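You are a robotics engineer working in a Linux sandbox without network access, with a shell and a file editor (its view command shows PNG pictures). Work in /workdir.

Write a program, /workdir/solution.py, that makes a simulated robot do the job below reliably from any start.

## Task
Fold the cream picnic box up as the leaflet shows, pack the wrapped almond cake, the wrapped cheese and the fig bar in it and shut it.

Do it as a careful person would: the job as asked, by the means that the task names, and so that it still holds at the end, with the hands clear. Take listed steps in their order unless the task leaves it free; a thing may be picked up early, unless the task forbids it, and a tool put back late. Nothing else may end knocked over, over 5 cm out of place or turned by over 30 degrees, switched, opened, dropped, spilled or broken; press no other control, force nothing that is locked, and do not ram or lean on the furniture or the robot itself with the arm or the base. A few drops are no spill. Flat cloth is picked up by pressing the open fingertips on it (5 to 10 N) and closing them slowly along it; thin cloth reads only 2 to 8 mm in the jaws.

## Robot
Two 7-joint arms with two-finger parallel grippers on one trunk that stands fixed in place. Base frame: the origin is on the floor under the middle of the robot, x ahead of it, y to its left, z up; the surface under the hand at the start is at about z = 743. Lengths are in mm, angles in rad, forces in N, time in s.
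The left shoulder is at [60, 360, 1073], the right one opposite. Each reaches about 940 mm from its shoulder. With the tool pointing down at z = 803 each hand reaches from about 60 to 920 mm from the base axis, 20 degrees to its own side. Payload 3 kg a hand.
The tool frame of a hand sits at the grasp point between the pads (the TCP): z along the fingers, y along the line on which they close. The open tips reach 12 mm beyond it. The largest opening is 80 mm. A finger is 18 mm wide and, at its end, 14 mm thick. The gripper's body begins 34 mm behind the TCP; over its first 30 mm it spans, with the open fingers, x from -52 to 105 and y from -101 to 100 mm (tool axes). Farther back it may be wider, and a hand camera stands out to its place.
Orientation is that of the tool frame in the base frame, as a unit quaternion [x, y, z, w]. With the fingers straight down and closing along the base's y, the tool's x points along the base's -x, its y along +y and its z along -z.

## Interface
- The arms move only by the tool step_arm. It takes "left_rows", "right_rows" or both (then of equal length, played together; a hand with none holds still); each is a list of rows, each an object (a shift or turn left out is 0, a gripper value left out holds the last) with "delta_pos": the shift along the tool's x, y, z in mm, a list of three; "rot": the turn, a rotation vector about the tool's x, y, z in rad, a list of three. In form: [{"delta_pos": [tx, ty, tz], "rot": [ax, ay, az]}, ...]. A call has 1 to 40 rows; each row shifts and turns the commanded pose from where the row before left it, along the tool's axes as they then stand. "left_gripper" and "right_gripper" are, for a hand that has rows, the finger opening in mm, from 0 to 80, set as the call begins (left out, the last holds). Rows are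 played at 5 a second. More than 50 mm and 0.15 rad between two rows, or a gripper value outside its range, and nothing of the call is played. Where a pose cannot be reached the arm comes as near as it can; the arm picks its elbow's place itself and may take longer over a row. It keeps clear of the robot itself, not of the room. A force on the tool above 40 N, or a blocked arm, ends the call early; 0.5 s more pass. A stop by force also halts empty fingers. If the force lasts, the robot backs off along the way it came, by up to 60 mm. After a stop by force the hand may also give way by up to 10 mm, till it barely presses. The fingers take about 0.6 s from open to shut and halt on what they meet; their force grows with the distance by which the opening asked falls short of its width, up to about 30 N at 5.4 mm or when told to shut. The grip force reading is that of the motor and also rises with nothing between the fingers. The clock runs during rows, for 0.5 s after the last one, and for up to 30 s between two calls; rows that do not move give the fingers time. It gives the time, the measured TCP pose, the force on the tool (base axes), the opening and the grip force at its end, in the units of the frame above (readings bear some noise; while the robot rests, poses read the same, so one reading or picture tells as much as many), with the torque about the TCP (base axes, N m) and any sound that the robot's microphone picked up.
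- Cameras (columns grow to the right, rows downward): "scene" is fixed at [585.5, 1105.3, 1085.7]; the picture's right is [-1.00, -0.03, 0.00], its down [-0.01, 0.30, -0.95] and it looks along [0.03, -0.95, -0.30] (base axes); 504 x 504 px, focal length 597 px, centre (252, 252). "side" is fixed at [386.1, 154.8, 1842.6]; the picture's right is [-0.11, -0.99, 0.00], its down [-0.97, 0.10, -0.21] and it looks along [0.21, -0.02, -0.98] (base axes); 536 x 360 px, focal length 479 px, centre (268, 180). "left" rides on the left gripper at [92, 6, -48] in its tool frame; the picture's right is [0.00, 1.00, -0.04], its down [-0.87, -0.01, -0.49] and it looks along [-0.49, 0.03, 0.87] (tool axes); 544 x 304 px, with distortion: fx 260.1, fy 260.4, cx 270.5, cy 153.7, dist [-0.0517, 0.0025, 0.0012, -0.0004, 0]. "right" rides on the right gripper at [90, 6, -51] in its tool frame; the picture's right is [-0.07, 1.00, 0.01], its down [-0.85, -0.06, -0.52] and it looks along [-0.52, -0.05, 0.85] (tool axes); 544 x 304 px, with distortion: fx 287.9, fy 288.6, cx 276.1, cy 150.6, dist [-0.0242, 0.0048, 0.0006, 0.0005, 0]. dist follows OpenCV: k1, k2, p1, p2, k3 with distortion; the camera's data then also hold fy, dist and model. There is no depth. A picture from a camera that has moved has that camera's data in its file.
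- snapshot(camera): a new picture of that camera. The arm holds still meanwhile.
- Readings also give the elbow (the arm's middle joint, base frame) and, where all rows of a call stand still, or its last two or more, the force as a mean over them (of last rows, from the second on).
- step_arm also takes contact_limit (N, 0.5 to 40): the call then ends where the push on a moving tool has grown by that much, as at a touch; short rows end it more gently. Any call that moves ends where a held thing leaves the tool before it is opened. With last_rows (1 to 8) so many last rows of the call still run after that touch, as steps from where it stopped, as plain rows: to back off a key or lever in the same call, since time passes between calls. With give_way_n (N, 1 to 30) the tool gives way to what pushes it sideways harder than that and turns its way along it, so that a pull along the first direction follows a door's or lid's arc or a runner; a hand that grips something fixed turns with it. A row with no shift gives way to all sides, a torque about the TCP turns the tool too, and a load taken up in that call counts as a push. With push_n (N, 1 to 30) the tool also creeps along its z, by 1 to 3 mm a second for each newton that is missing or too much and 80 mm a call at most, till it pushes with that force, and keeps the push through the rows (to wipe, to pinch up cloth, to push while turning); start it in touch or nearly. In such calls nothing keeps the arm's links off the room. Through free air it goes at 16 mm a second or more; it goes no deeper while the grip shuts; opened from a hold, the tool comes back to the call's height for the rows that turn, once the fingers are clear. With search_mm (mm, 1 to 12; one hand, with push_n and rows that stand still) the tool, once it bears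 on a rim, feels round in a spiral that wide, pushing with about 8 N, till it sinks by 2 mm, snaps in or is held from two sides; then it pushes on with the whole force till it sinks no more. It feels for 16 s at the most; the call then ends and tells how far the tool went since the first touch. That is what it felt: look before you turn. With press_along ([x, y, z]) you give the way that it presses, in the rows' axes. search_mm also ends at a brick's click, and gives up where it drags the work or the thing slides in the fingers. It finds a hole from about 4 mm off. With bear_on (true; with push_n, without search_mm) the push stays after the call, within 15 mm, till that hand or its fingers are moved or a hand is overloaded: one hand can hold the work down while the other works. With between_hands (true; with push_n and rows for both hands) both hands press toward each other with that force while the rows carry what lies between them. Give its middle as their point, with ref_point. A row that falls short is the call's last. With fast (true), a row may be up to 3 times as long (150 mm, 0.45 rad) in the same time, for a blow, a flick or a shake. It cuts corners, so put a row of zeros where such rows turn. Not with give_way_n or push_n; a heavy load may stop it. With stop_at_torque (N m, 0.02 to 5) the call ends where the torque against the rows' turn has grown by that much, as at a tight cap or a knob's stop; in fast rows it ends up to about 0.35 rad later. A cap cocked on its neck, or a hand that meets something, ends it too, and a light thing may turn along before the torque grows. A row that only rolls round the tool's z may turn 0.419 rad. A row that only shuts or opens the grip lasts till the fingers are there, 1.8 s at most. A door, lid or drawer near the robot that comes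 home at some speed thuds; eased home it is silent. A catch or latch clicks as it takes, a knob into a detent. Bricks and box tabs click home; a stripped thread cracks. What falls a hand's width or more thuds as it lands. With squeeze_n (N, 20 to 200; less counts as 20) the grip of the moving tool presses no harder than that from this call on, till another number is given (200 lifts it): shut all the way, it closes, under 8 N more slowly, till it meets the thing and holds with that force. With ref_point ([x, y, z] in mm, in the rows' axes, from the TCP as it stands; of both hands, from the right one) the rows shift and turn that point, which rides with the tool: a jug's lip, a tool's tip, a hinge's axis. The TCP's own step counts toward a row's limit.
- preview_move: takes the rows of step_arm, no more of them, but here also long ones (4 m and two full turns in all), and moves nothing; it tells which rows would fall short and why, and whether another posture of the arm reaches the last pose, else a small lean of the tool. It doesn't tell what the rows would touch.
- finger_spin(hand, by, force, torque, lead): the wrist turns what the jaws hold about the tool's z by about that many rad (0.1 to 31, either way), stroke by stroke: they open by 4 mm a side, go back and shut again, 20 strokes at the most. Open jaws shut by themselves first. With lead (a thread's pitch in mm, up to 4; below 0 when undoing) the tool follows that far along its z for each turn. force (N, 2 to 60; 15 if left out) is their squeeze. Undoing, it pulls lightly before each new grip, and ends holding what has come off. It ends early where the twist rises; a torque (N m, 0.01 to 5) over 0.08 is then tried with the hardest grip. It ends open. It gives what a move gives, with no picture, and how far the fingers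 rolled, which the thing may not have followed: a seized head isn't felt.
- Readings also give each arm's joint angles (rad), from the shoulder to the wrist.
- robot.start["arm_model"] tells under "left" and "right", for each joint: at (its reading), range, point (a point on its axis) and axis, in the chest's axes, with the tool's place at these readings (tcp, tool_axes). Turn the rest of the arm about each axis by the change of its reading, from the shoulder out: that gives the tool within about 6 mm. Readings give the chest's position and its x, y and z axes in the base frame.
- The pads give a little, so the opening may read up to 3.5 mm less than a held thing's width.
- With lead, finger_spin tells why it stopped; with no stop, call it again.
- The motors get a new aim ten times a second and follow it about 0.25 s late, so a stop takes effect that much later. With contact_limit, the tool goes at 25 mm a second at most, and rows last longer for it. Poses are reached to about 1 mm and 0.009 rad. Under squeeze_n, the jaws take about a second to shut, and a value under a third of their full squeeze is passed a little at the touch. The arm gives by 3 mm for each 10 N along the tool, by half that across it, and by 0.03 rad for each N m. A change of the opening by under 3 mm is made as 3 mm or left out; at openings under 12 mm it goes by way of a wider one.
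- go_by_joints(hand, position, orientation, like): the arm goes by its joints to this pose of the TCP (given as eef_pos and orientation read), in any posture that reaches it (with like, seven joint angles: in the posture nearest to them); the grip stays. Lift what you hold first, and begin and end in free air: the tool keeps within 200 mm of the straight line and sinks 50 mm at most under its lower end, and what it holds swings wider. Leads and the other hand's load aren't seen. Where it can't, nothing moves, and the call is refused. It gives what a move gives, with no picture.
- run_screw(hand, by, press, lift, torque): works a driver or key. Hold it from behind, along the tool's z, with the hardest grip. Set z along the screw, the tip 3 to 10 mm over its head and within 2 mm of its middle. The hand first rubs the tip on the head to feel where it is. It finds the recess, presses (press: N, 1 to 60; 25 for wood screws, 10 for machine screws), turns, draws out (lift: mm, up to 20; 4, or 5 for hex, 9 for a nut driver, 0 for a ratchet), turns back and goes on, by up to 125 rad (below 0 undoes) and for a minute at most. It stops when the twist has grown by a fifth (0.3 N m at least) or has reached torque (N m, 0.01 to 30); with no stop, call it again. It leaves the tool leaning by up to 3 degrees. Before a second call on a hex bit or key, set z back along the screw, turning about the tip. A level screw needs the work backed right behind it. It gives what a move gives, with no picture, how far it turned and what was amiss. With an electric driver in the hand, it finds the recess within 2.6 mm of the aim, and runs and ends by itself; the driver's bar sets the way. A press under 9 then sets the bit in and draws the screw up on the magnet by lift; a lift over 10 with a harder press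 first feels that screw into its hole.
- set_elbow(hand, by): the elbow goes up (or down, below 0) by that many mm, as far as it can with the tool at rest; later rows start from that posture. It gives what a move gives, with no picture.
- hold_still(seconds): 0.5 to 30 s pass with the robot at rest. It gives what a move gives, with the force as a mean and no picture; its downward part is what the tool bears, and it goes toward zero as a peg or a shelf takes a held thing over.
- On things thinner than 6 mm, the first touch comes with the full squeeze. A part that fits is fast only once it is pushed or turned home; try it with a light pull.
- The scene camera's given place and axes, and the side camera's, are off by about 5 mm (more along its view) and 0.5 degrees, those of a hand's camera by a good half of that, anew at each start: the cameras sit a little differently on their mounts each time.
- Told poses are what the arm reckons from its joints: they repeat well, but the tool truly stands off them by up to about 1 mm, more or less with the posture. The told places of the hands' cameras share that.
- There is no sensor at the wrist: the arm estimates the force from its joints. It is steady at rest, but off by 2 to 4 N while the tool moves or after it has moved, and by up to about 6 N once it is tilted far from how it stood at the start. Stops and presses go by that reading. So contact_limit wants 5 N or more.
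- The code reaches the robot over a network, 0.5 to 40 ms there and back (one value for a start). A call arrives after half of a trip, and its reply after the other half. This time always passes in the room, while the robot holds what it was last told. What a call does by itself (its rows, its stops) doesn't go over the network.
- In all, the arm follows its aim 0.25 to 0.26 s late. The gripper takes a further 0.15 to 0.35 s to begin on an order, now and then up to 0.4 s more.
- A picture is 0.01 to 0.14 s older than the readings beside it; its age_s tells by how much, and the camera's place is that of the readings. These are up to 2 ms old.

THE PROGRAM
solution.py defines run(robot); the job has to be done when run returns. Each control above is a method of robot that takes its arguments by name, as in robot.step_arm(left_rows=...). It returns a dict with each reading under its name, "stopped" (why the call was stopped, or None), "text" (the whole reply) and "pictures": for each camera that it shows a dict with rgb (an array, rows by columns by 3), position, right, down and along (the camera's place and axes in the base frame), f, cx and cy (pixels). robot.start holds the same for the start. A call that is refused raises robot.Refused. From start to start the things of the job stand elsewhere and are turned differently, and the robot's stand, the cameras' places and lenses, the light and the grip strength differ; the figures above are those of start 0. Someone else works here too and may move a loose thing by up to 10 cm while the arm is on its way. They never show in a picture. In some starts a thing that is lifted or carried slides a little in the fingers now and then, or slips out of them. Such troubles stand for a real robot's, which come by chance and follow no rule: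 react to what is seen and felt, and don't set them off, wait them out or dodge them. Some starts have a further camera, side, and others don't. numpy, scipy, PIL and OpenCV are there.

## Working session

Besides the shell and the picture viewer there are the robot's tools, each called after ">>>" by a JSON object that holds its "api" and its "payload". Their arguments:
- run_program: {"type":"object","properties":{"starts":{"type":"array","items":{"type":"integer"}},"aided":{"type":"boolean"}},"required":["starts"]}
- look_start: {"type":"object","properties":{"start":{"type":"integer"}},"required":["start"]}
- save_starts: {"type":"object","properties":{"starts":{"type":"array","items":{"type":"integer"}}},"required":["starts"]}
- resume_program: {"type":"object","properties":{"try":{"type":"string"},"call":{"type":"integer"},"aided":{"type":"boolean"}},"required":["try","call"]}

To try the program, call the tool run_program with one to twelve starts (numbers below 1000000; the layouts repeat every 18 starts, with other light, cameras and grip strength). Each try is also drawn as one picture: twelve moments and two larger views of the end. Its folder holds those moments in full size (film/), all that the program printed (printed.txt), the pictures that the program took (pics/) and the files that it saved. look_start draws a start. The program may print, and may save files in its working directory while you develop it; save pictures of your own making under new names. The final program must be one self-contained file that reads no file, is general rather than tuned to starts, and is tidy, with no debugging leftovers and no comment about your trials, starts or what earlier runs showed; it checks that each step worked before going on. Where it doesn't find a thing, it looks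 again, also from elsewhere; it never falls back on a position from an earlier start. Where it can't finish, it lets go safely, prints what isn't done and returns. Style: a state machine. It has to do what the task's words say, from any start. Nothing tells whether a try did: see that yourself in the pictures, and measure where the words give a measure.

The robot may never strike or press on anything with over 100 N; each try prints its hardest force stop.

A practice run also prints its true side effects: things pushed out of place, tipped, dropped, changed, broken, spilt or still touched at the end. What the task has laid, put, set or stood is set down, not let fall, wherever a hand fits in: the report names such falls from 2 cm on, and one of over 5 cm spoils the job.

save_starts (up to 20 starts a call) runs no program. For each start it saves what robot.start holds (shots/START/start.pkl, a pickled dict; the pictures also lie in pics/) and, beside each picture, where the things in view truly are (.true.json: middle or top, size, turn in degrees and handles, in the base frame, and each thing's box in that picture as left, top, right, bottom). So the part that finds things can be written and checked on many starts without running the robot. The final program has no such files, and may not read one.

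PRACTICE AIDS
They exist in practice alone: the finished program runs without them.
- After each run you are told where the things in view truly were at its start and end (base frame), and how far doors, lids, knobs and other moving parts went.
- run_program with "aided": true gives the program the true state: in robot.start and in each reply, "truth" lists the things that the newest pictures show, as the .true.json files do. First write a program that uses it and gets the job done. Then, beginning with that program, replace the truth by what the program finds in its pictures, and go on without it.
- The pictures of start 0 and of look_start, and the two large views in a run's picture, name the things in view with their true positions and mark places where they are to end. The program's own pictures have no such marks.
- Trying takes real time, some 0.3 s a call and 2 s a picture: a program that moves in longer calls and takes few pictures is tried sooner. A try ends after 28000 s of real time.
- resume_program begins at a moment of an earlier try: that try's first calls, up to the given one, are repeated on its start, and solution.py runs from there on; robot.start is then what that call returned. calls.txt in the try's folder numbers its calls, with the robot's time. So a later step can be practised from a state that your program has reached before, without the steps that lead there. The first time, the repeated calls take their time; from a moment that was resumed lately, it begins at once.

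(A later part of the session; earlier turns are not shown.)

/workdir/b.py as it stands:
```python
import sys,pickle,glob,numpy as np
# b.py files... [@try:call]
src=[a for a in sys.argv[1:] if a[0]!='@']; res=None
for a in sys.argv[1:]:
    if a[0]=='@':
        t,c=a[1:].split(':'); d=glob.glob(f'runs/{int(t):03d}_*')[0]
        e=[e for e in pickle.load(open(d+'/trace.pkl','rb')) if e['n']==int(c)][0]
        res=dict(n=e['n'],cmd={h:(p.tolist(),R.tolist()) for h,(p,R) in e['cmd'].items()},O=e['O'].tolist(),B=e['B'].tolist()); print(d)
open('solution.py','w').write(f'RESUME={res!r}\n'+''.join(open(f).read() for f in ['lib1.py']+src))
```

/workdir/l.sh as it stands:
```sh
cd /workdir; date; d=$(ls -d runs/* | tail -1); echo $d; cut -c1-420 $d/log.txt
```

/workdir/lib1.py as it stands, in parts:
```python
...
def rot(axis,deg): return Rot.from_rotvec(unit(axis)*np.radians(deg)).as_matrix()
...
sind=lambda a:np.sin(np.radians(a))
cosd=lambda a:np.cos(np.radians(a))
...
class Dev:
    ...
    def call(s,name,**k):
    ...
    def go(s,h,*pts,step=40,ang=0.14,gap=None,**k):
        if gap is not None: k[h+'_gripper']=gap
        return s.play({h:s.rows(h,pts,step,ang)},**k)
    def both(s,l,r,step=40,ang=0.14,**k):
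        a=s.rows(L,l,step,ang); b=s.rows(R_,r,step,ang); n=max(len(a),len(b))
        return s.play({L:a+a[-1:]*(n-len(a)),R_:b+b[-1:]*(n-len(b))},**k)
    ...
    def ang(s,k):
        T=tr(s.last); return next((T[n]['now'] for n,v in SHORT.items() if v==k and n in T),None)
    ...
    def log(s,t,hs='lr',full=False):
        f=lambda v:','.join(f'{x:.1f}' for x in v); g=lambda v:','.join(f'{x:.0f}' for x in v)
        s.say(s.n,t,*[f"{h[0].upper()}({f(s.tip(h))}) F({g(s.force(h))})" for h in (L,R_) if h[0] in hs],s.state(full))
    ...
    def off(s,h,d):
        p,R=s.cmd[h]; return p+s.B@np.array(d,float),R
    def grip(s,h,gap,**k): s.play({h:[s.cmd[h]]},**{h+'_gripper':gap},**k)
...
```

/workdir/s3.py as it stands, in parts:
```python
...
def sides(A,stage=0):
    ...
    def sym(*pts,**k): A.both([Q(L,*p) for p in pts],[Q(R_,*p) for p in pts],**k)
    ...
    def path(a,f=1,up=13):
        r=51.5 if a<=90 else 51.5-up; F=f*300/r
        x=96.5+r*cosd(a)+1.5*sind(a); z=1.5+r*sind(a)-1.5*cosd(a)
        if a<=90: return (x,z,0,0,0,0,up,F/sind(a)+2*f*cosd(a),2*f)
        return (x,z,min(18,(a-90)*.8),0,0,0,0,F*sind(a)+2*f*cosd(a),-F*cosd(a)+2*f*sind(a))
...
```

```bash
sh /workdir/l.sh
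```

```text
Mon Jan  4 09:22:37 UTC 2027
runs/030_start12
13 over105 L(85.4,-0.5,38.1) F(5,-3,1) R(-86.4,0.8,40.4) F(-4,-1,1) L=109 R=106 LB=1 RB=1 box=[528,242,745]/5/0
14 rel L(133.2,-0.0,23.2) F(-1,-1,2) R(-133.6,-0.7,24.9) F(1,-0,1) L=55 R=53 box=[529,242,745]/5/0
15 over120 L(75.6,-0.7,33.5) F(4,-1,0) R(-75.6,0.4,36.5) F(-4,-0,1) L=125 R=122 box=[528,242,745]/5/0
16 rel L(123.0,-0.2,31.4) F(0,0,0) R(-122.6,-0.0,33.7) F(1,-0,-1) L=64 R=62 box=[529,243,745]/5/0
17 over130 L(70.5,-0.2,29.5) F(4,1,-1) R(-71.1,-0.2,32.0) F(-5,-1,2) L=134 R=134 LB=0 RB=0
18 rel L(115.7,-0.3,36.2) F(-0,-1,1) R(-115.0,-0.2,37.6) F(1,-0,0) L=70 R=70 box=[530,243,745]/5/0
19 over140 L(68.8,-0.1,27.9) F(11,-1,4) R(-68.7,0.0,29.7) F(-7,-3,8) L=138 R=138 LF=-3 RF=-2 LB=-3 RB=-2 box=[529,244,745]/5/0
20 rel L(106.8,-0.0,38.0) F(0,1,1) R(-106.1,-0.1,40.5) F(1,-1,-2) L=81 R=80 LF=-1 RF=-1 LB=-1 RB=-1 box=[530,244,745]/5/0
21 over148 L(67.2,-0.4,26.5) F(10,-1,12) R(-67.3,0.1,28.1) F(-13,-8,14) L=141 R=140 LF=-7 RF=-6 LB=-7 RB=-6 box=[529,243,745]/5/0
22 rel L(99.1,-0.2,40.1) F(2,1,-0) R(-99.1,-0.5,40.9) F(-0,-1,-0) L=90 R=88 LF=-1 RF=-1 LB=-1 RB=-1 box=[529,244,745]/5/0
```

```bash
cd /workdir
python3 - <<'EOF'
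s=open('s3.py').read()
a=s.index("    rest=62")
s=s[:a]+'''    top=130
    for T in (5,10,20,30,30):
        A.call('hold_still',seconds=T); A.log(f"held{T} t={A.last['t']}")
        sym(*[path(a,max(0,1-(top-a)/35)) for a in np.linspace(top,62,9)]); A.log(f"rel t={A.last['t']}",'')
        rest=min(A.ang('L'),A.ang('R'))
        if rest>88: break
        sym(*[path(a,np.clip((a-rest)/50,0,1)) for a in np.linspace(66,top,9)]); A.log(f"over t={A.last['t']}")
    A.call('hold_still',seconds=30); A.log('waited','',True)
def main(A,P):
    sides(A,3)
'''
open('s3.py','w').write(s)
EOF
python3 b.py s3.py @30:17
```

```text
runs/030_start12
```

>>> {"api": "resume_program", "payload": {"try": "030_start12", "call": 17, "aided": true}}

```text
start 12: the program ran to its end; ended at 198 s after 16 calls; force stops 0; side effects: wj box right side is still touched; wj box left side is still touched; picture: runs/031_start12/film.png
truly, at the start (base frame, mm): cream picnic box middle [651.0, 251.0, 745.0], turned 10.0 degrees; wrapped almond cake middle [603.0, -173.0, 765.0], turned -34.0 degrees; cream picnic box inside top [651.0, 253.0, 747.0], turned 10.0 degrees; wrapped cheese middle [654.0, -97.0, 763.0], turned -88.0 degrees; fig bar middle [735.0, -69.0, 764.0], turned 129.0 degrees; cream picnic box left side middle [531.0, 231.0, 745.0], turned to 0.0 degrees (shut 90.0, open 0.0); picnic serving board middle [671.0, -119.0, 749.0], turned 133.0 degrees; cream picnic box left back ear middle [510.0, 356.0, 745.0], turned to 0.0 degrees (shut 90.0, open 0.0); cream picnic box back wall middle [630.0, 377.0, 745.0], turned to -0.0 degrees (shut 90.0, open 0.0); cream picnic box left front ear middle [552.0, 105.0, 745.0], turned to -0.0 degrees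 (shut 90.0, open 0.0); cream picnic box front wall middle [672.0, 126.0, 745.0], turned to -0.0 degrees (shut 90.0, open 0.0); cream picnic box left lid wing middle [498.0, 482.0, 745.0], turned to 0.0 degrees (shut 90.0, open 0.0); cream picnic box right side middle [772.0, 272.0, 745.0], turned to 0.0 degrees (shut 90.0, open 0.0); cream picnic box lid middle [610.0, 497.0, 745.0], turned to 0.0 degrees (shut 90.0, open 0.0); cream picnic box right back ear middle [750.0, 397.0, 745.0], turned to 0.0 degrees (shut 90.0, open 0.0); cream picnic box wall top middle [677.0, 97.0, 745.0], turned to -0.0 degrees (shut 90.0, open 0.0)
truly, at the end (base frame, mm): cream picnic box middle [530.0, 242.0, 745.0], turned 5.0 degrees; wrapped almond cake middle [603.0, -173.0, 765.0], turned -34.0 degrees; cream picnic box inside top [530.0, 244.0, 747.0], turned 5.0 degrees; wrapped cheese middle [654.0, -97.0, 763.0], turned -88.0 degrees; fig bar middle [735.0, -69.0, 764.0], turned 129.0 degrees; cream picnic box right side middle [608.0, 249.0, 763.0], turned to 135.0 degrees (shut 90.0, open 0.0); cream picnic box left side middle [451.0, 235.0, 764.0], turned to 131.0 degrees (shut 90.0, open 0.0); cream picnic box right front ear middle [620.0, 122.0, 764.0], turned to -1.0 degrees (shut 90.0, open 0.0); cream picnic box left front ear middle [463.0, 108.0, 764.0], turned to -0.1 degrees (shut 90.0, open 0.0); cream picnic box left back ear middle [439.0, 361.0, 764.0], turned to -0.0 degrees (shut 90.0, open 0.0); cream picnic box right back ear middle [597.0, 376.0, 764.0], turned to -1.1 degrees (shut 90.0, open 0.0); cream picnic box front wall middle [542.0, 115.0, 745.0], turned to 0.0 degrees (shut 90.0, open 0.0); cream picnic box back wall middle [519.0, 369.0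, 745.0], turned to 0.0 degrees (shut 90.0, open 0.0); cream picnic box wall top middle [545.0, 87.0, 745.0], turned to -0.0 degrees (shut 90.0, open 0.0); cream picnic box inner wall middle [547.0, 58.0, 745.0], turned to -0.0 degrees (shut 90.0, open 0.0); cream picnic box left lid wing middle [395.0, 484.0, 745.0], turned to 0.1 degrees (shut 90.0, open 0.0)
truly, parts that move: cream picnic box left side turns from 90 (shut) to 0 (open) degrees: 0 at the start, 0 to 134.1 on the way, 131 at the end; cream picnic box left back ear turns from 90 (shut) to 0 (open) degrees: 0 at the start, 0 to 1.3 on the way, -0 at the end; cream picnic box back wall turns from 90 (shut) to 0 (open) degrees: -0 at the start, -0 to -0 on the way, 0 at the end; cream picnic box left front ear turns from 90 (shut) to 0 (open) degrees: -0 at the start, -0.1 to -0 on the way, -0.1 at the end; cream picnic box front wall turns from 90 (shut) to 0 (open) degrees: -0 at the start, -0 to 0.6 on the way, 0 at the end; cream picnic box left lid wing turns from 90 (shut) to 0 (open) degrees: 0 at the start, 0 to 0.1 on the way, 0.1 at the end; cream picnic box right side turns from 90 (shut) to 0 (open) degrees: 0 at the start, 0 to 135.1 on the way, 135 at the end; cream picnic box lid turns from 90 (shut) to 0 (open) degrees: 0 at the start, 0 to 0 on the way, 0 at the end
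```

```bash
sh /workdir/l.sh
```

```text
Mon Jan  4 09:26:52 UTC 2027
runs/031_start12
18 held5 t=51.8 L(70.3,-0.1,29.3) F(4,1,-1) R(-71.0,-0.3,31.8) F(-5,-0,2) L=134 R=134 box=[529,243,745]/5/0
19 rel t=54.1 L=78 R=78
20 over t=56.5 L(70.5,-0.6,29.6) F(6,-3,2) R(-70.9,-0.4,32.2) F(-5,0,2) L=132 R=135 box=[530,242,745]/5/0
21 held10 t=67.0 L(70.4,-0.5,29.6) F(5,-3,2) R(-70.9,-0.5,32.1) F(-5,0,2) RF=-1 RB=-1
22 rel t=69.3 L=78 R=80 box=[530,243,745]/5/0
23 over t=71.7 L(69.9,-0.3,29.8) F(3,0,2) R(-71.0,0.1,33.2) F(-2,-1,2) L=132 R=134 box=[529,242,745]/5/0
24 held20 t=92.2 L(69.9,-0.3,29.8) F(3,0,2) R(-71.0,0.0,33.2) F(-2,-1,2) 
25 rel t=94.5 L=78 R=80 box=[530,242,745]/5/0
26 over t=96.9 L(70.1,-0.6,30.3) F(3,-2,2) R(-70.9,0.6,32.9) F(-3,1,4) L=132 R=134
27 held30 t=127.4 L(70.1,-0.7,30.3) F(3,-2,3) R(-71.0,0.2,33.0) F(-3,1,3) 
28 rel t=129.8 L=78 R=80
29 over t=132.1 L(69.8,-0.1,30.1) F(2,-0,4) R(-70.3,-0.2,33.3) F(-2,0,3) L=132 R=135
30 held30 t=162.7 L(69.7,-0.2,30.1) F(3,-0,3) R(-70.3,-0.3,33.2) F(-2,0,3) 
31 rel t=165.0 L=78 R=80
32 over t=167.3 L(69.7,-0.2,30.3) F(4,2,2) R(-70.8,-0.0,33.3) F(-4,0,2) L=131 R=135
33 waited L=131 R=135 RF=-1 RB=-1 box=[530,242,745]/5/0
```

```bash
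cd /workdir
cat > e1.py <<'EOF'
LEAN=10
def wall_grip(A,sg,y,w,back=0,r=27,lift=0):
    Rw=rot(Y,sg*LEAN); p=np.array([sg*96.5,y,1.5+lift])+Rw@(0,0,r)
    return A.P(*p,Rw@rot(X,-back)@rot(Z,w))
def pinch(A,h,sg,y,w,back):
    A.go(h,wall_grip(A,sg,y,w,back,110),gap=40); A.go(h,wall_grip(A,sg,y,w,back),step=15); A.grip(h,0); A.log('pinch',h[0])
def unpinch(A,h):
    A.grip(h,40); p,R=A.cmd[h]; A.go(h,(p-R[:,2]*40,R),(p-R[:,2]*40+Z*60,R),step=20)
def ear(A,h,sx,sy,w,tops=(125,)):
    R=rot(X,-sy*10)@rot(Z,w)
    def Q(a,dz=0,s=36,rad=15):
        p=np.array([sx*96.5,sy*98,1.5])+rot(Y,sx*LEAN)@(sx*(-s*sind(a)+rad*cosd(a)),sy*(s*cosd(a)+rad*sind(a)),36)
        return A.P(p[0],p[1],30+dz,R)
    A.go(h,Q(-25,60),gap=0); A.go(h,Q(-25),step=20); a0=-25
    for top in tops:
        A.go(h,*[Q(a) for a in np.arange(top,a0,-8)[::-1]]); A.call('hold_still',seconds=2); A.log(f'ear{top}'); a0=top
    A.go(h,*[Q(a) for a in np.linspace(top,50,7)],Q(50,70),step=20); A.log('rel','')
def ears(A):
    P=A.P; A.pt={L:TIP,R_:TIP}
    A.both([A.off(L,(15,0,0)),P(150,130,130)],[A.off(R_,(-15,0,0)),P(-140,-60,130)])
    pinch(A,R_,-1,-60,90,-10)
    ear(A,L,1,1,-90,(120,135,145,155,165)); ear(A,L,-1,1,-90)
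    unpinch(A,R_); A.go(R_,P(-120,-150,130,rot(Z,90)))
    pinch(A,L,1,60,-90,15)
    ear(A,R_,-1,-1,90); ear(A,R_,1,-1,90)
def main(A,P):
    ears(A)
EOF
python3 b.py e1.py @31:19
```

```text
runs/031_start12
```

>>> {"api": "resume_program", "payload": {"try": "031_start12", "call": 19, "aided": true}}

```text
start 12: the program ran to its end; ended at 139 s after 38 calls; force stops 0; side effects: wj box right side is still touched; picture: runs/032_start12/film.png
truly, at the start (base frame, mm): cream picnic box middle [651.0, 251.0, 745.0], turned 10.0 degrees; wrapped almond cake middle [603.0, -173.0, 765.0], turned -34.0 degrees; cream picnic box inside top [651.0, 253.0, 747.0], turned 10.0 degrees; wrapped cheese middle [654.0, -97.0, 763.0], turned -88.0 degrees; fig bar middle [735.0, -69.0, 764.0], turned 129.0 degrees; cream picnic box left side middle [531.0, 231.0, 745.0], turned to 0.0 degrees (shut 90.0, open 0.0); picnic serving board middle [671.0, -119.0, 749.0], turned 133.0 degrees; cream picnic box left back ear middle [510.0, 356.0, 745.0], turned to 0.0 degrees (shut 90.0, open 0.0); cream picnic box back wall middle [630.0, 377.0, 745.0], turned to -0.0 degrees (shut 90.0, open 0.0); cream picnic box left front ear middle [552.0, 105.0, 745.0], turned to -0.0 degrees (shut 90.0, open 0.0); cream picnic box front wall middle [672.0, 126.0, 745.0], turned to -0.0 degrees (shut 90.0, open 0.0); cream picnic box left lid wing middle [498.0, 482.0, 745.0], turned to 0.0 degrees (shut 90.0, open 0.0); cream picnic box right side middle [772.0, 272.0, 745.0], turned to 0.0 degrees (shut 90.0, open 0.0); cream picnic box lid middle [610.0, 497.0, 745.0], turned to 0.0 degrees (shut 90.0, open 0.0); cream picnic box right back ear middle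 [750.0, 397.0, 745.0], turned to 0.0 degrees (shut 90.0, open 0.0); cream picnic box wall top middle [677.0, 97.0, 745.0], turned to -0.0 degrees (shut 90.0, open 0.0)
truly, at the end (base frame, mm): cream picnic box middle [529.0, 242.0, 745.0], turned 5.0 degrees; wrapped almond cake middle [603.0, -173.0, 765.0], turned -34.0 degrees; cream picnic box inside top [529.0, 244.0, 747.0], turned 5.0 degrees; wrapped cheese middle [654.0, -97.0, 763.0], turned -88.0 degrees; fig bar middle [735.0, -69.0, 764.0], turned 129.0 degrees; cream picnic box right back ear middle [593.0, 344.0, 775.0], turned to 94.6 degrees (shut 90.0, open 0.0); cream picnic box right side middle [629.0, 251.0, 770.0], turned to 79.8 degrees (shut 90.0, open 0.0); cream picnic box right front ear middle [612.0, 141.0, 775.0], turned to 70.2 degrees (shut 90.0, open 0.0); cream picnic box back wall middle [517.0, 369.0, 745.0], turned to 0.0 degrees (shut 90.0, open 0.0); cream picnic box front wall middle [540.0, 115.0, 745.0], turned to 0.0 degrees (shut 90.0, open 0.0); cream picnic box wall top middle [543.0, 87.0, 745.0], turned to -0.0 degrees (shut 90.0, open 0.0); cream picnic box inner wall middle [545.0, 58.0, 745.0], turned to -0.0 degrees (shut 90.0, open 0.0); cream picnic box left front ear middle [463.0, 126.0, 776.0], turned to 66.4 degrees (shut 90.0, open 0.0); cream picnic box left back ear middle [444.0, 341.0, 776.0], turned to 74.2 degrees (shut 90.0, open 0.0); cream picnic box right lid wing middle [618.0, 504.0, 745.0], turned to 0.1 degrees (shut 90.0, open 0.0); cream picnic box left side middle [427.0, 233.0, 770.0], turned to 77.2 degrees (shut 90.0, open 0.0)
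truly, parts that move: cream picnic box left side turns from 90 (shut) to 0 (open) degrees: 0 at the start, 0 to 134.1 on the way, 77.2 at the end; cream picnic box left back ear turns from 90 (shut) to 0 (open) degrees: 0 at the start, 0 to 134.5 on the way, 74.2 at the end; cream picnic box back wall turns from 90 (shut) to 0 (open) degrees: -0 at the start, -0.2 to -0 on the way, 0 at the end; cream picnic box left front ear turns from 90 (shut) to 0 (open) degrees: -0 at the start, -0.1 to 121.4 on the way, 66.4 at the end; cream picnic box front wall turns from 90 (shut) to 0 (open) degrees: -0 at the start, -0 to 0.2 on the way, 0 at the end; cream picnic box left lid wing turns from 90 (shut) to 0 (open) degrees: 0 at the start, 0 to 0.3 on the way, 0.3 at the end; cream picnic box right side turns from 90 (shut) to 0 (open) degrees: 0 at the start, 0 to 134.1 on the way, 79.8 at the end; cream picnic box lid turns from 90 (shut) to 0 (open) degrees: 0 at the start, 0 to 0.2 on the way, -0 at the end
```

```bash
sh /workdir/l.sh
```

```text
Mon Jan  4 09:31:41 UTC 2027
runs/032_start12
23 pinch R(-100.3,-59.9,29.0) F(-0,-0,0) L=79 R=78 box=[531,243,745]/5/0
27 ear120 L(63.7,93.6,29.9) F(1,2,2) R(-100.4,-60.2,29.1) F(-1,-2,-1) L=80 R=80 RB=121 box=[531,241,745]/5/0
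29 ear135 L(66.3,83.3,30.2) F(-0,2,3) R(-100.2,-60.6,29.0) F(-0,-2,-2) R=78 RB=137
31 ear145 L(69.8,77.1,29.7) F(-0,2,4) R(-100.1,-60.5,29.0) F(0,-1,-2) R=76 RB=146
33 ear155 L(74.1,71.7,29.8) F(1,-1,2) R(-100.2,-60.4,29.0) F(-0,-2,-2) R=74 RB=154
35 ear165 L(78.3,66.9,29.9) F(-1,1,3) R(-100.1,-60.3,29.0) F(0,-1,-2) R=72 RB=161
36 rel RB=95 box=[530,242,745]/5/0
40 ear125 L(-66.3,89.7,30.1) F(1,1,2) R(-100.2,-60.5,29.1) F(0,-2,-0) LB=134 box=[531,242,745]/5/0
41 rel LB=74 box=[530,242,745]/5/0
47 pinch L(99.8,60.5,28.9) F(1,-1,5) L=78 R=80 box=[528,242,745]/5/0
51 ear125 L(100.0,61.0,28.9) F(-0,1,4) R(-64.2,-90.7,31.0) F(0,-2,1) L=82 LF=120 box=[528,243,745]/5/0
52 rel L=77 LF=66
56 ear125 L(100.1,61.2,28.6) F(-0,1,6) R(65.6,-90.1,31.3) F(0,-4,-0) RF=127
57 rel RF=70 box=[529,242,745]/5/0
```

```bash
cd /workdir
cat > e.sh <<'EOF'
cd /workdir; d=$(ls -d runs/* | tail -${1:-1} | head -1); python3 -c "
from PIL import Image
im=Image.open('$d/film.png'); im.crop((0,600,1280,1000)).save('v/e.png')"
EOF
sh e.sh; ls runs/032_start12/film | head -30
```

```text
00_42s.png
01_52s.png
02_66s.png
03_72s.png
04_78s.png
05_85s.png
06_100s.png
07_105s.png
08_112s.png
09_122s.png
10_137s.png
11_139s.png
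```

View /workdir/v/e.png

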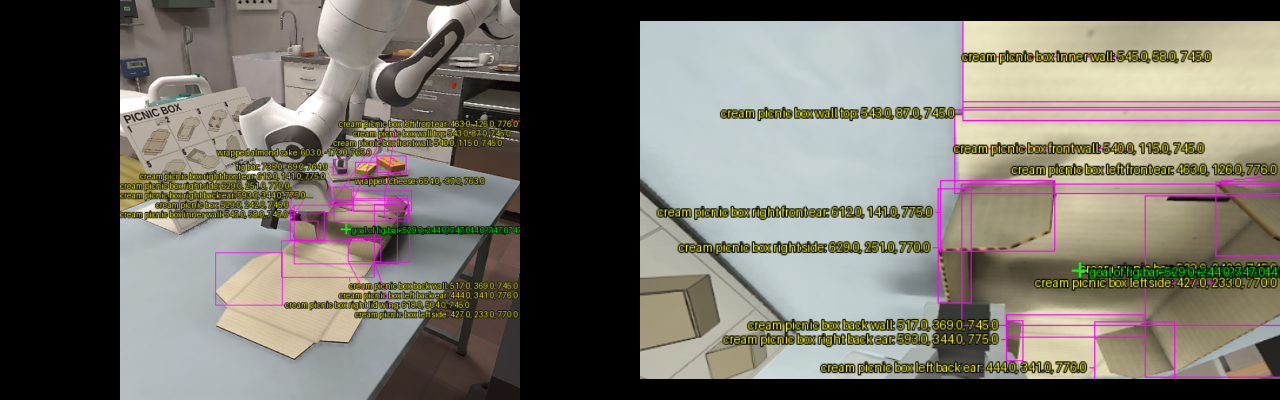

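```bash
cd /workdir && cat > f1.py <<'EOF'
def wall_grip(A,sg,y,w,back=0,r=27,lift=0,lean=10):
    Rw=rot(Y,sg*lean); p=np.array([sg*96.5,y,1.5+lift])+Rw@(0,0,r)
    return A.P(*p,Rw@rot(X,-back)@rot(Z,w))
def front(A,x=60):
    P=A.P; A.pt={L:TIP,R_:(0,-40,12)}
    G=lambda lift,lean=10:wall_grip(A,1,60,-90,15,27,lift,lean)
    def pad(y,z,t,up=16): return P(x,y,z,rot(X,t),(0,-40,12-up))
    A.go(R_,P(x,-170,130,rot(Z,45)),pad(-230,100,25),gap=80)
    A.go(L,G(32),step=6); A.log('lifted')
    A.go(R_,pad(-230,26,25),step=15); A.go(R_,pad(-211,26,25),step=5); A.log('under')
    arc=lambda a,r=107:pad(-101.6-r*cosd(a)-1.5*sind(a),1.5+r*sind(a)-1.5*cosd(a),np.interp(a,(20,90),(25,5)))
    A.both([G(l) for l in np.linspace(32,0,8)],[arc(a,109) for a in np.linspace(14,22,8)]); A.log('lowered')
    A.go(R_,*[arc(a) for a in range(25,46,3)]); A.log('arc45')
    A.both([G(0,l) for l in np.linspace(10,1,8)],[arc(a) for a in range(48,97,4)]); A.log('arc96'); A.call('hold_still',seconds=3)
    A.go(R_,*[arc(a,110) for a in range(90,45,-6)],pad(-200,80,15)); A.log('rel','')
    A.pt[R_]=(0,53,12)
    def back(y,z,t): return P(x,y,z,rot(X,t),(0,53,12))
    A.go(R_,pad(-200,140,15),back(-190,130,10),back(-190,72,10),step=25)
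    A.go(R_,*[back(-103-109*cosd(a),109*sind(a)-14,10) for a in range(50,91,5)]); A.log('up')
    over=lambda a,r:back(-101.6+r*sind(a)-1.5*cosd(a),52.4+r*cosd(a)+1.5*sind(a),10*(1-a/90))
    for b in (30,60,90):
        A.go(R_,*[over(a,np.interp(a,(50,90),(43,56.4))) for a in range(b-24,b+1,6)]); A.log(f'over{b}')
    A.pt[R_]=TIP
    A.go(R_,P(x,-98.2,28),step=4); A.log('down')
    A.grip(R_,50); A.go(R_,P(x,-98.2,18),step=4); A.log('gap50')
    for g in (25,14,0):
        A.grip(R_,g); A.log(f"gap{g} {A.last['right_finger_gap']}")
    A.call('hold_still',seconds=3); A.grip(R_,50); A.log('open','',True)
def main(A,P):
    front(A)
EOF
python3 b.py f1.py @32:57
```

```text
runs/032_start12
```

>>> {"api": "resume_program", "payload": {"try": "032_start12", "call": 57, "aided": true}}

```text
start 12: the program ran to its end; ended at 184 s after 22 calls; force stops 0; side effects: wj box inner is still touched; wj box right side is still touched; picture: runs/033_start12/film.png
truly, at the start (base frame, mm): cream picnic box middle [651.0, 251.0, 745.0], turned 10.0 degrees; wrapped almond cake middle [603.0, -173.0, 765.0], turned -34.0 degrees; cream picnic box inside top [651.0, 253.0, 747.0], turned 10.0 degrees; wrapped cheese middle [654.0, -97.0, 763.0], turned -88.0 degrees; fig bar middle [735.0, -69.0, 764.0], turned 129.0 degrees; cream picnic box left side middle [531.0, 231.0, 745.0], turned to 0.0 degrees (shut 90.0, open 0.0); picnic serving board middle [671.0, -119.0, 749.0], turned 133.0 degrees; cream picnic box left back ear middle [510.0, 356.0, 745.0], turned to 0.0 degrees (shut 90.0, open 0.0); cream picnic box back wall middle [630.0, 377.0, 745.0], turned to -0.0 degrees (shut 90.0, open 0.0); cream picnic box left front ear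 middle [552.0, 105.0, 745.0], turned to -0.0 degrees (shut 90.0, open 0.0); cream picnic box front wall middle [672.0, 126.0, 745.0], turned to -0.0 degrees (shut 90.0, open 0.0); cream picnic box left lid wing middle [498.0, 482.0, 745.0], turned to 0.0 degrees (shut 90.0, open 0.0); cream picnic box right side middle [772.0, 272.0, 745.0], turned to 0.0 degrees (shut 90.0, open 0.0); cream picnic box lid middle [610.0, 497.0, 745.0], turned to 0.0 degrees (shut 90.0, open 0.0); cream picnic box right back ear middle [750.0, 397.0, 745.0], turned to 0.0 degrees (shut 90.0, open 0.0); cream picnic box wall top middle [677.0, 97.0, 745.0], turned to -0.0 degrees (shut 90.0, open 0.0)
truly, at the end (base frame, mm): cream picnic box middle [530.0, 241.0, 745.0], turned 5.0 degrees; wrapped almond cake middle [603.0, -173.0, 765.0], turned -34.0 degrees; cream picnic box inside top [530.0, 243.0, 747.0], turned 5.0 degrees; wrapped cheese middle [654.0, -97.0, 763.0], turned -88.0 degrees; fig bar middle [735.0, -69.0, 764.0], turned 129.0 degrees; cream picnic box right front ear middle [607.0, 149.0, 771.0], turned to 89.4 degrees (shut 90.0, open 0.0); cream picnic box right back ear middle [589.0, 343.0, 771.0], turned to 94.6 degrees (shut 90.0, open 0.0); cream picnic box front wall middle [540.0, 139.0, 771.0], turned to 87.6 degrees (shut 90.0, open 0.0); cream picnic box inner wall middle [538.0, 156.0, 779.0], turned to 96.4 degrees (shut 90.0, open 0.0); cream picnic box right side middle [626.0, 250.0, 771.0], turned to 89.1 degrees (shut 90.0, open 0.0); cream picnic box wall top middle [539.0, 140.0, 798.0], turned to 55.1 degrees (shut 90.0, open 0.0); cream picnic box back wall middle [518.0, 368.0, 745.0], turned to 0.0 degrees (shut 90.0, open 0.0); cream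 picnic box left front ear middle [472.0, 136.0, 772.0], turned to 89.4 degrees (shut 90.0, open 0.0); cream picnic box left back ear middle [450.0, 340.0, 771.0], turned to 74.1 degrees (shut 90.0, open 0.0); cream picnic box left side middle [433.0, 232.0, 771.0], turned to 88.2 degrees (shut 90.0, open 0.0); cream picnic box right lid wing middle [618.0, 503.0, 745.0], turned to 0.1 degrees (shut 90.0, open 0.0)
truly, parts that move: cream picnic box left side turns from 90 (shut) to 0 (open) degrees: 0 at the start, 0 to 134.1 on the way, 88.2 at the end; cream picnic box left back ear turns from 90 (shut) to 0 (open) degrees: 0 at the start, 0 to 134.5 on the way, 74.1 at the end; cream picnic box back wall turns from 90 (shut) to 0 (open) degrees: -0 at the start, -0.2 to 0.5 on the way, 0 at the end; cream picnic box left front ear turns from 90 (shut) to 0 (open) degrees: -0 at the start, -0.1 to 121.4 on the way, 89.4 at the end; cream picnic box front wall turns from 90 (shut) to 0 (open) degrees: -0 at the start, -0 to 90.5 on the way, 87.6 at the end; cream picnic box left lid wing turns from 90 (shut) to 0 (open) degrees: 0 at the start, 0 to 0.3 on the way, 0.3 at the end; cream picnic box right side turns from 90 (shut) to 0 (open) degrees: 0 at the start, 0 to 134.1 on the way, 89.1 at the end; cream picnic box lid turns from 90 (shut) to 0 (open) degrees: 0 at the start, 0 to 0.2 on the way, -0 at the end
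```

```bash
sh /workdir/l.sh; sh /workdir/e.sh
```

```text
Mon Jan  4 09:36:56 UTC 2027
runs/033_start12
59 lifted L(100.2,59.6,60.5) F(1,0,1) R(60.5,-223.6,86.8) F(-1,-0,1) R=72 LF=66 RF=70 LB=74 RB=95 box=[530,241,763]/5/8
61 under L(100.3,59.5,60.2) F(1,1,2) R(60.8,-205.5,12.8) F(0,-1,0) 
62 lowered L(101.0,60.7,29.0) F(2,-0,4) R(60.6,-197.2,26.8) F(0,-4,-4) L=77 R=80 F=13 T=7 I=6 box=[530,241,746]/5/0
63 arc45 L(101.0,61.2,28.8) F(1,2,3) R(60.9,-177.6,59.5) F(-1,-3,-1) F=32 T=10 I=9 box=[530,242,745]/5/0
  TEXT 64 right hand out of reach, approached as far as the arm can: row 10 (row 10: the arm would meet the other arm; short by 8.0 mm and 0.017 rad)
64 arc96 L(96.1,61.0,29.3) F(0,3,4) R(60.5,-120.9,92.1) F(-1,-4,-0) L=71 R=89 LF=82 RF=88 F=71 T=8 I=7 box=[529,242,745]/5/0
  TEXT 66 right hand out of reach, approached as far as the arm can: row 1 (row 1: the arm would meet the other arm; short by 20.0 mm and 0.052 rad)
66 rel F=72 T=7 I=6
68 up L(96.6,62.3,29.0) F(-1,6,7) R(60.5,-102.2,98.4) F(0,-5,4) L=70 LF=74 RF=87 F=54 T=42 I=18 box=[530,243,745]/5/0
69 over30 L(96.2,61.3,29.1) F(-0,5,7) R(60.3,-81.4,93.1) F(-0,-2,2) LF=78 RF=88 F=62 T=52 box=[530,242,745]/5/0
70 over60 L(96.2,61.1,29.1) F(0,5,6) R(60.2,-60.5,81.2) F(-0,-2,5) LF=91 F=71 T=62
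71 over90 L(96.0,59.9,29.0) F(1,1,6) R(60.5,-40.2,62.9) F(0,3,10) L=79 LF=121 RF=89 F=87 T=65 I=23 box=[530,241,745]/5/0
72 down L(95.8,59.9,29.0) F(2,0,5) R(61.0,-94.5,45.8) F(-12,-9,30) L=92 R=90 LF=112 F=84 T=79 I=28
74 gap50 L(95.1,57.1,29.2) F(1,-6,3) R(60.6,-88.2,39.1) F(-7,7,30) R=89 LF=107 F=87 T=34 I=85 box=[530,238,745]/6/0
75 gap25 34.4 L(95.3,56.5,29.2) F(1,-9,4) R(61.1,-88.0,37.1) F(-3,10,27) LF=102 RF=90 F=90 T=13 I=114 box=[530,237,745]/6/0
76 gap14 33.8 L(95.3,56.5,29.2) F(1,-9,4) R(61.0,-88.1,36.4) F(-3,10,25) T=14
77 gap0 33.4 L(95.3,56.5,29.2) F(1,-9,5) R(61.2,-88.5,35.5) F(-2,9,24) LF=101 T=15
79 open L=88 R=89 LF=89 RF=89 LB=74 RB=95 F=88 T=55 I=96 box=[530,241,745]/5/0
```

```bash
cd /workdir
cat > f1.py <<'EOF'
def wall_grip(A,sg,y,w,back=0,r=27,lift=0,lean=10):
    Rw=rot(Y,sg*lean); p=np.array([sg*96.5,y,1.5+lift])+Rw@(0,0,r)
    return A.P(*p,Rw@rot(X,-back)@rot(Z,w))
def front(A,x=55):
    P=A.P; A.pt={L:TIP,R_:(0,-40,12)}
    G=lambda lift,lean=10:wall_grip(A,1,60,-90,15,27,lift,lean)
    def pad(y,z,t,up=16): return P(x,y,z,rot(X,t),(0,-40,12-up))
    A.go(R_,P(x,-170,130,rot(Z,45)),pad(-230,100,25),gap=80)
    A.go(L,G(32),step=6)
    A.go(R_,pad(-230,26,25),step=15); A.go(R_,pad(-211,26,25),step=5); A.log('under')
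    arc=lambda a,r=107:pad(-101.6-r*cosd(a)-1.5*sind(a),1.5+r*sind(a)-1.5*cosd(a),25)
    A.both([G(l) for l in np.linspace(32,0,8)],[arc(a,109) for a in np.linspace(14,22,8)])
    A.go(R_,*[arc(a) for a in range(25,98,4)]); A.log('arc97'); A.call('hold_still',seconds=3)
    A.go(R_,*[arc(a,108) for a in range(90,45,-6)],pad(-185,80,25)); A.log('rel','')
    A.go(R_,pad(-185,150,15))
def roll(A):
    P=A.P; G=lambda lift,lean=10:wall_grip(A,1,60,-90,15,27,lift,lean)
    A.pt[R_]=(-8.6,-40,12)
    def S(xo,y,z,t): return P(xo+69.3*cosd(t),y,z,rot(Z,60)@rot(X,-t),(-8.6,-40,12))
    A.both([G(0,1)],[S(-128,-200,150,20),S(-128,-200,70,20)],step=25)
    A.go(R_,*[S(-128,-108-109*cosd(a),109*sind(a)-14,np.interp(a,(50,80),(20,37))) for a in range(50,96,5)]); A.log('up')
    A.go(R_,S(-98.8,-100,95,37),step=5); A.log('wall')
    def over(a,r):
        z=52.4+r*cosd(a)+1.5*sind(a)
        return S(-98.8,-101.6+r*sind(a)-1.5*cosd(a),z,max(10,np.degrees(np.arcsin((z-46)/80))))
    for b in (35,65,95):
        A.go(R_,*[over(a,np.interp(a,(60,95),(43,54))) for a in range(b-24,b+1,6)]); A.log(f'over{b}')
    A.pt[R_]=(0,-46.5,12)
    def C(x,y,z,w,t=0): return P(x,y,z,rot(Z,w)@rot(X,-t),(0,-46.5,12))
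    A.go(R_,C(-32,-54,42,60,5),C(-36,-56,34,60),step=4); A.log('down')
    A.go(R_,C(-52,-56,34,75),C(-52,-56,34,150),C(-52,-59,34,180),step=4); A.log('swung')
    A.pt[R_]=TIP; Q=lambda y,z:P(-52,y,z,rot(Z,180))
    A.go(R_,Q(-98.2,30),step=3,gap=50); A.go(R_,Q(-98.2,20),step=4); A.log('gap50')
    for g in (25,14,9):
        A.grip(R_,g); A.log(f"gap{g} {A.last['right_finger_gap']}")
    A.call('hold_still',seconds=3); A.grip(R_,50); A.log('open','',True)
def main(A,P):
    front(A); roll(A)
EOF
python3 b.py f1.py @32:57
```

```text
runs/032_start12
```

>>> {"api": "resume_program", "payload": {"try": "032_start12", "call": 57, "aided": true}}

```text
start 12: the program ran to its end; ended at 183 s after 20 calls; force stops 0; side effects: wj box front is still touched; wj box inner is still touched; wj box right side is still touched; picture: runs/034_start12/film.png
truly, at the start (base frame, mm): cream picnic box middle [651.0, 251.0, 745.0], turned 10.0 degrees; wrapped almond cake middle [603.0, -173.0, 765.0], turned -34.0 degrees; cream picnic box inside top [651.0, 253.0, 747.0], turned 10.0 degrees; wrapped cheese middle [654.0, -97.0, 763.0], turned -88.0 degrees; fig bar middle [735.0, -69.0, 764.0], turned 129.0 degrees; cream picnic box left side middle [531.0, 231.0, 745.0], turned to 0.0 degrees (shut 90.0, open 0.0); picnic serving board middle [671.0, -119.0, 749.0], turned 133.0 degrees; cream picnic box left back ear middle [510.0, 356.0, 745.0], turned to 0.0 degrees (shut 90.0, open 0.0); cream picnic box back wall middle [630.0, 377.0, 745.0], turned to -0.0 degrees (shut 90.0, open 0.0); cream picnic box left front ear middle [552.0, 105.0, 745.0], turned to -0.0 degrees (shut 90.0, open 0.0); cream picnic box front wall middle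 [672.0, 126.0, 745.0], turned to -0.0 degrees (shut 90.0, open 0.0); cream picnic box left lid wing middle [498.0, 482.0, 745.0], turned to 0.0 degrees (shut 90.0, open 0.0); cream picnic box right side middle [772.0, 272.0, 745.0], turned to 0.0 degrees (shut 90.0, open 0.0); cream picnic box lid middle [610.0, 497.0, 745.0], turned to 0.0 degrees (shut 90.0, open 0.0); cream picnic box right back ear middle [750.0, 397.0, 745.0], turned to 0.0 degrees (shut 90.0, open 0.0); cream picnic box wall top middle [677.0, 97.0, 745.0], turned to -0.0 degrees (shut 90.0, open 0.0)
truly, at the end (base frame, mm): cream picnic box middle [534.0, 238.0, 745.0], turned 8.0 degrees; wrapped almond cake middle [603.0, -173.0, 765.0], turned -34.0 degrees; cream picnic box inside top [534.0, 239.0, 747.0], turned 8.0 degrees; wrapped cheese middle [654.0, -97.0, 763.0], turned -88.0 degrees; fig bar middle [735.0, -69.0, 764.0], turned 129.0 degrees; cream picnic box left front ear middle [480.0, 131.0, 771.0], turned to 89.6 degrees (shut 90.0, open 0.0); cream picnic box right back ear middle [589.0, 342.0, 771.0], turned to 94.6 degrees (shut 90.0, open 0.0); cream picnic box inner wall middle [545.0, 154.0, 772.0], turned to 59.1 degrees (shut 90.0, open 0.0); cream picnic box front wall middle [547.0, 137.0, 771.0], turned to 90.0 degrees (shut 90.0, open 0.0); cream picnic box wall top middle [547.0, 140.0, 796.0], turned to 97.1 degrees (shut 90.0, open 0.0); cream picnic box right side middle [630.0, 250.0, 771.0], turned to 90.0 degrees (shut 90.0, open 0.0); cream picnic box left side middle [438.0, 225.0, 771.0], turned to 90.0 degrees (shut 90.0, open 0.0); cream picnic box back wall middle [517.0, 364.0, 745.0], turned to 0.0 degrees (shut 90.0, open 0.0); cream picnic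 box right front ear middle [614.0, 149.0, 771.0], turned to 89.6 degrees (shut 90.0, open 0.0); cream picnic box left back ear middle [451.0, 333.0, 771.0], turned to 74.1 degrees (shut 90.0, open 0.0); cream picnic box right lid wing middle [611.0, 503.0, 745.0], turned to 0.1 degrees (shut 90.0, open 0.0)
truly, parts that move: cream picnic box left side turns from 90 (shut) to 0 (open) degrees: 0 at the start, 0 to 90.8 on the way, 90 at the end; cream picnic box left back ear turns from 90 (shut) to 0 (open) degrees: 0 at the start, 0 to 74.2 on the way, 74.1 at the end; cream picnic box back wall turns from 90 (shut) to 0 (open) degrees: -0 at the start, -0 to 0.7 on the way, 0 at the end; cream picnic box left front ear turns from 90 (shut) to 0 (open) degrees: -0 at the start, -0 to 90.1 on the way, 89.6 at the end; cream picnic box front wall turns from 90 (shut) to 0 (open) degrees: -0 at the start, -0 to 90.5 on the way, 90 at the end; cream picnic box left lid wing turns from 90 (shut) to 0 (open) degrees: 0 at the start, 0 to 0 on the way, 0 at the end; cream picnic box right side turns from 90 (shut) to 0 (open) degrees: 0 at the start, 0 to 90 on the way, 90 at the end; cream picnic box lid turns from 90 (shut) to 0 (open) degrees: 0 at the start, 0 to 0 on the way, -0 at the end
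```

```bash
sh /workdir/l.sh; sh /workdir/e.sh
```

```text
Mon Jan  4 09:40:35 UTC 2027
runs/034_start12
61 under L(100.4,59.6,60.2) F(2,0,0) R(55.8,-204.6,12.0) F(0,-2,1) R=72 LF=66 RF=70 LB=74 RB=95 box=[530,241,763]/5/8
  TEXT 63 right hand out of reach, approached as far as the arm can: row 18 (row 18: the arm would meet the other arm; short by 8.0 mm and 0.0 rad)
63 arc97 L(100.9,60.9,28.7) F(-0,1,4) R(55.4,-99.4,95.2) F(-0,-4,0) L=71 R=80 LF=88 RF=88 F=85 T=7 I=6 box=[529,242,745]/5/0
  TEXT 65 right hand out of reach, approached as far as the arm can: row 1 (row 1: the arm would meet the other arm; short by 3.0 mm and 0.0 rad)
65 rel RF=89 F=86
68 up L(96.4,60.4,29.4) F(-1,1,2) R(-72.7,-98.3,95.0) F(2,-3,-1) L=70 R=88 LF=89 RF=90 F=89 T=5 I=4 box=[529,243,745]/4/0
69 wall L(96.8,60.5,29.3) F(2,2,2) R(-43.7,-100.1,94.6) F(-2,-2,-0) L=88 R=89 LF=90 F=90 box=[530,242,745]/5/0
70 over35 L(97.3,61.8,29.2) F(2,2,3) R(-40.3,-78.8,89.5) F(-1,-5,2) L=89 T=18 I=13 box=[530,244,745]/5/0
71 over65 L(97.0,61.3,29.2) F(0,3,3) R(-33.5,-61.9,74.4) F(-3,-5,4) L=90 T=50 box=[529,244,745]/5/0
72 over95 L(96.7,60.6,29.4) F(0,4,2) R(-29.8,-46.8,52.1) F(-2,-4,5) L=91 T=84 I=11 box=[529,243,745]/4/0
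73 down L(95.6,60.4,29.1) F(-5,2,2) R(-33.0,-54.3,40.2) F(4,1,5) L=90 R=90 T=96 I=21 box=[528,243,745]/4/0
74 swung L(96.6,60.2,29.3) F(1,-2,5) R(-52.0,-57.3,35.9) F(-2,2,3) T=97 box=[533,239,745]/7/0
76 gap50 L(96.5,59.9,29.3) F(-0,-1,3) R(-51.4,-96.7,22.8) F(1,1,4) T=98 I=40 box=[533,238,745]/7/0
  STOP stopped in row 1 (right hand): the held thing left the tool; the commanded pose is now the
77 quit L(96.9,60.3,29.3) F(2,-1,2) R(-51.7,-97.0,20.5) F(0,3,1) T=97 I=59 box=[534,238,745]/8/0
```

```bash
cd /workdir
cat > t.py <<'EOF'
def main(A,P):
    A.strict=False
    A.pt[R_]=(0,-46.5,12)
    def C(x,y,z,w,t=0): return P(x,y,z,rot(Z,w)@rot(X,-t),(0,-46.5,12))
    A.go(R_,C(-36,-56,34,150),C(-36,-59,34,180),step=4); A.log('swung')
    A.pt[R_]=TIP; Q=lambda y,z:P(-36,y,z,rot(Z,180))
    A.go(R_,Q(-98.2,30),step=3,gap=60); A.go(R_,Q(-98.2,18),step=4); A.log('gap60')
    for g in (25,16,12,8,0):
        A.go(R_,*[Q(-98.2,18)]*3,gap=g); A.log(f"gap{g} {A.last['right_finger_gap']} {A.last['right_gripper_force']}")
    A.call('hold_still',seconds=3); A.grip(R_,70); A.log('open','',True)
    A.go(R_,Q(-98.2,90),step=8); A.log('up','',True)
EOF
python3 b.py t.py @34:73
```

```text
runs/034_start12
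```

>>> {"api": "resume_program", "payload": {"try": "034_start12", "call": 73, "aided": true}}

```text
start 12: the program ran to its end; ended at 195 s after 11 calls; force stops 0; side effects: wj box right side is still touched; picture: runs/035_start12/film.png
truly, at the start (base frame, mm): cream picnic box middle [651.0, 251.0, 745.0], turned 10.0 degrees; wrapped almond cake middle [603.0, -173.0, 765.0], turned -34.0 degrees; cream picnic box inside top [651.0, 253.0, 747.0], turned 10.0 degrees; wrapped cheese middle [654.0, -97.0, 763.0], turned -88.0 degrees; fig bar middle [735.0, -69.0, 764.0], turned 129.0 degrees; cream picnic box left side middle [531.0, 231.0, 745.0], turned to 0.0 degrees (shut 90.0, open 0.0); picnic serving board middle [671.0, -119.0, 749.0], turned 133.0 degrees; cream picnic box left back ear middle [510.0, 356.0, 745.0], turned to 0.0 degrees (shut 90.0, open 0.0); cream picnic box back wall middle [630.0, 377.0, 745.0], turned to -0.0 degrees (shut 90.0, open 0.0); cream picnic box left front ear middle [552.0, 105.0, 745.0], turned to -0.0 degrees (shut 90.0, open 0.0); cream picnic box front wall middle [672.0, 126.0, 745.0], turned to -0.0 degrees (shut 90.0, open 0.0); cream picnic box left lid wing middle [498.0, 482.0, 745.0], turned to 0.0 degrees (shut 90.0, open 0.0); cream picnic box right side middle [772.0, 272.0, 745.0], turned to 0.0 degrees (shut 90.0, open 0.0); cream picnic box lid middle [610.0, 497.0, 745.0], turned to 0.0 degrees (shut 90.0, open 0.0); cream picnic box right back ear middle [750.0, 397.0, 745.0], turned to 0.0 degrees (shut 90.0, open 0.0); cream picnic box wall top middle [677.0, 97.0, 745.0], turned to -0.0 degrees (shut 90.0, open 0.0)
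truly, at the end (base frame, mm): cream picnic box middle [531.0, 239.0, 745.0], turned 6.0 degrees; wrapped almond cake middle [603.0, -173.0, 765.0], turned -34.0 degrees; cream picnic box inside top [530.0, 241.0, 747.0], turned 6.0 degrees; wrapped cheese middle [654.0, -97.0, 763.0], turned -88.0 degrees; fig bar middle [735.0, -69.0, 764.0], turned 129.0 degrees; cream picnic box right back ear middle [589.0, 342.0, 771.0], turned to 94.6 degrees (shut 90.0, open 0.0); cream picnic box inner wall middle [542.0, 131.0, 802.0], turned to 46.0 degrees (shut 90.0, open 0.0); cream picnic box right side middle [627.0, 250.0, 771.0], turned to 88.9 degrees (shut 90.0, open 0.0); cream picnic box wall top middle [544.0, 108.0, 788.0], turned to 56.9 degrees (shut 90.0, open 0.0); cream picnic box left front ear middle [468.0, 128.0, 776.0], turned to 77.9 degrees (shut 90.0, open 0.0); cream picnic box front wall middle [543.0, 122.0, 765.0], turned to 51.0 degrees (shut 90.0, open 0.0); cream picnic box back wall middle [517.0, 366.0, 745.0], turned to 0.1 degrees (shut 90.0, open 0.0); cream picnic box right front ear middle [608.0, 147.0, 771.0], turned to 86.4 degrees (shut 90.0, open 0.0); cream picnic box left side middle [429.0, 229.0, 770.0], turned to 78.1 degrees (shut 90.0, open 0.0); cream picnic box left back ear middle [445.0, 337.0, 776.0], turned to 74.1 degrees (shut 90.0, open 0.0); cream picnic box right lid wing middle [616.0, 502.0, 745.0], turned to 0.1 degrees (shut 90.0, open 0.0)
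truly, parts that move: cream picnic box left side turns from 90 (shut) to 0 (open) degrees: 0 at the start, 0 to 90.8 on the way, 78.1 at the end; cream picnic box left back ear turns from 90 (shut) to 0 (open) degrees: 0 at the start, 0 to 74.2 on the way, 74.1 at the end; cream picnic box back wall turns from 90 (shut) to 0 (open) degrees: -0 at the start, -0 to 0.7 on the way, 0.1 at the end; cream picnic box left front ear turns from 90 (shut) to 0 (open) degrees: -0 at the start, -0 to 90.1 on the way, 77.9 at the end; cream picnic box front wall turns from 90 (shut) to 0 (open) degrees: -0 at the start, -0 to 90.5 on the way, 51 at the end; cream picnic box left lid wing turns from 90 (shut) to 0 (open) degrees: 0 at the start, 0 to 0 on the way, 0 at the end; cream picnic box right side turns from 90 (shut) to 0 (open) degrees: 0 at the start, 0 to 90 on the way, 88.9 at the end; cream picnic box lid turns from 90 (shut) to 0 (open) degrees: 0 at the start, 0 to 0 on the way, -0 at the end
```

```bash
sh /workdir/l.sh; sh /workdir/e.sh
```

```text
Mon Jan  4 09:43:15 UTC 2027
runs/035_start12
74 swung L(96.8,60.2,29.2) F(0,0,0) R(-36.5,-57.4,36.7) F(-3,1,3) L=90 R=90 LF=90 RF=90 LB=74 RB=95 F=90 T=97 I=20 box=[533,239,745]/7/0
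76 gap60 L(96.7,60.3,29.2) F(0,-0,4) R(-35.0,-97.3,20.6) F(-0,1,4) T=98 I=39 box=[533,238,745]/7/0
  STOP stopped in row 2 (right hand): the held thing left the tool; the commanded pose is now the
77 gap25 24.1 2.8 L(96.6,59.7,29.2) F(3,-1,1) R(-36.6,-96.0,18.7) F(-1,0,-1) T=97 I=61 box=[533,237,746]/7/0
78 gap16 21.1 25.9 L(97.3,59.5,29.2) F(4,0,1) R(-35.5,-97.8,19.0) F(-4,0,0) L=89 F=89 T=91 I=70 box=[534,237,745]/7/0
79 gap12 20.9 25.8 L(97.4,59.6,29.2) F(4,0,1) R(-35.5,-97.8,19.0) F(-5,-0,1) T=90 I=72
80 gap8 20.7 25.2 L(97.4,59.6,29.2) F(4,0,1) R(-35.5,-97.8,19.0) F(-5,-0,1) T=89 I=73
81 gap0 20.5 24.6 L(97.4,59.6,29.2) F(4,0,1) R(-35.5,-97.8,19.0) F(-5,-0,1) F=90 T=88 I=74 box=[534,237,746]/7/0
83 open L=88 R=89 LF=89 RF=89 LB=74 RB=95 F=87 T=76 I=62 box=[531,239,745]/6/0
84 up L=78 R=89 LF=78 RF=86 LB=74 RB=95 F=51 T=57 I=46 box=[531,239,745]/6/0
```

```bash
cd /workdir
cat > t.py <<'EOF'
def main(A,P):
    A.strict=False
    A.pt[R_]=(0,-46.5,12)
    def C(x,y,z,w,t=0): return P(x,y,z,rot(Z,w)@rot(X,-t),(0,-46.5,12))
    A.go(R_,C(-29,-54,42,60,5),C(-29,-56,34,60),step=4); A.log('down')
    A.go(R_,C(-49,-58,34,180),step=4); A.log('swung')
    A.pt[R_]=TIP
    def Q(y,z,t): return P(-49,y,z,rot(X,t)@rot(Z,180))
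    A.go(R_,Q(-96,30,-6),step=3,gap=60); A.go(R_,Q(-98,17,-12),step=4); A.log('gap60')
    A.go(R_,*[Q(-98,17,-12)]*3,gap=0); A.log(f"gap {A.last['right_finger_gap']}")
    for y,z,t in ((-97,17.5,-8),(-97,18,-4),(-97,18.5,0),(-97,19,5),(-97,19,9),(-98,18,0),(-100,17,-5),(-98,17,0)):
        A.go(R_,Q(y,z,t),ang=.02,gap=0); A.log(f"t{t} {A.last['right_finger_gap']}")
    A.call('hold_still',seconds=3); A.grip(R_,70); A.log('open','',True)
    A.go(R_,Q(-98.2,90,0),step=8); A.log('up','')
EOF
python3 b.py t.py @34:72
```

```text
runs/034_start12
```

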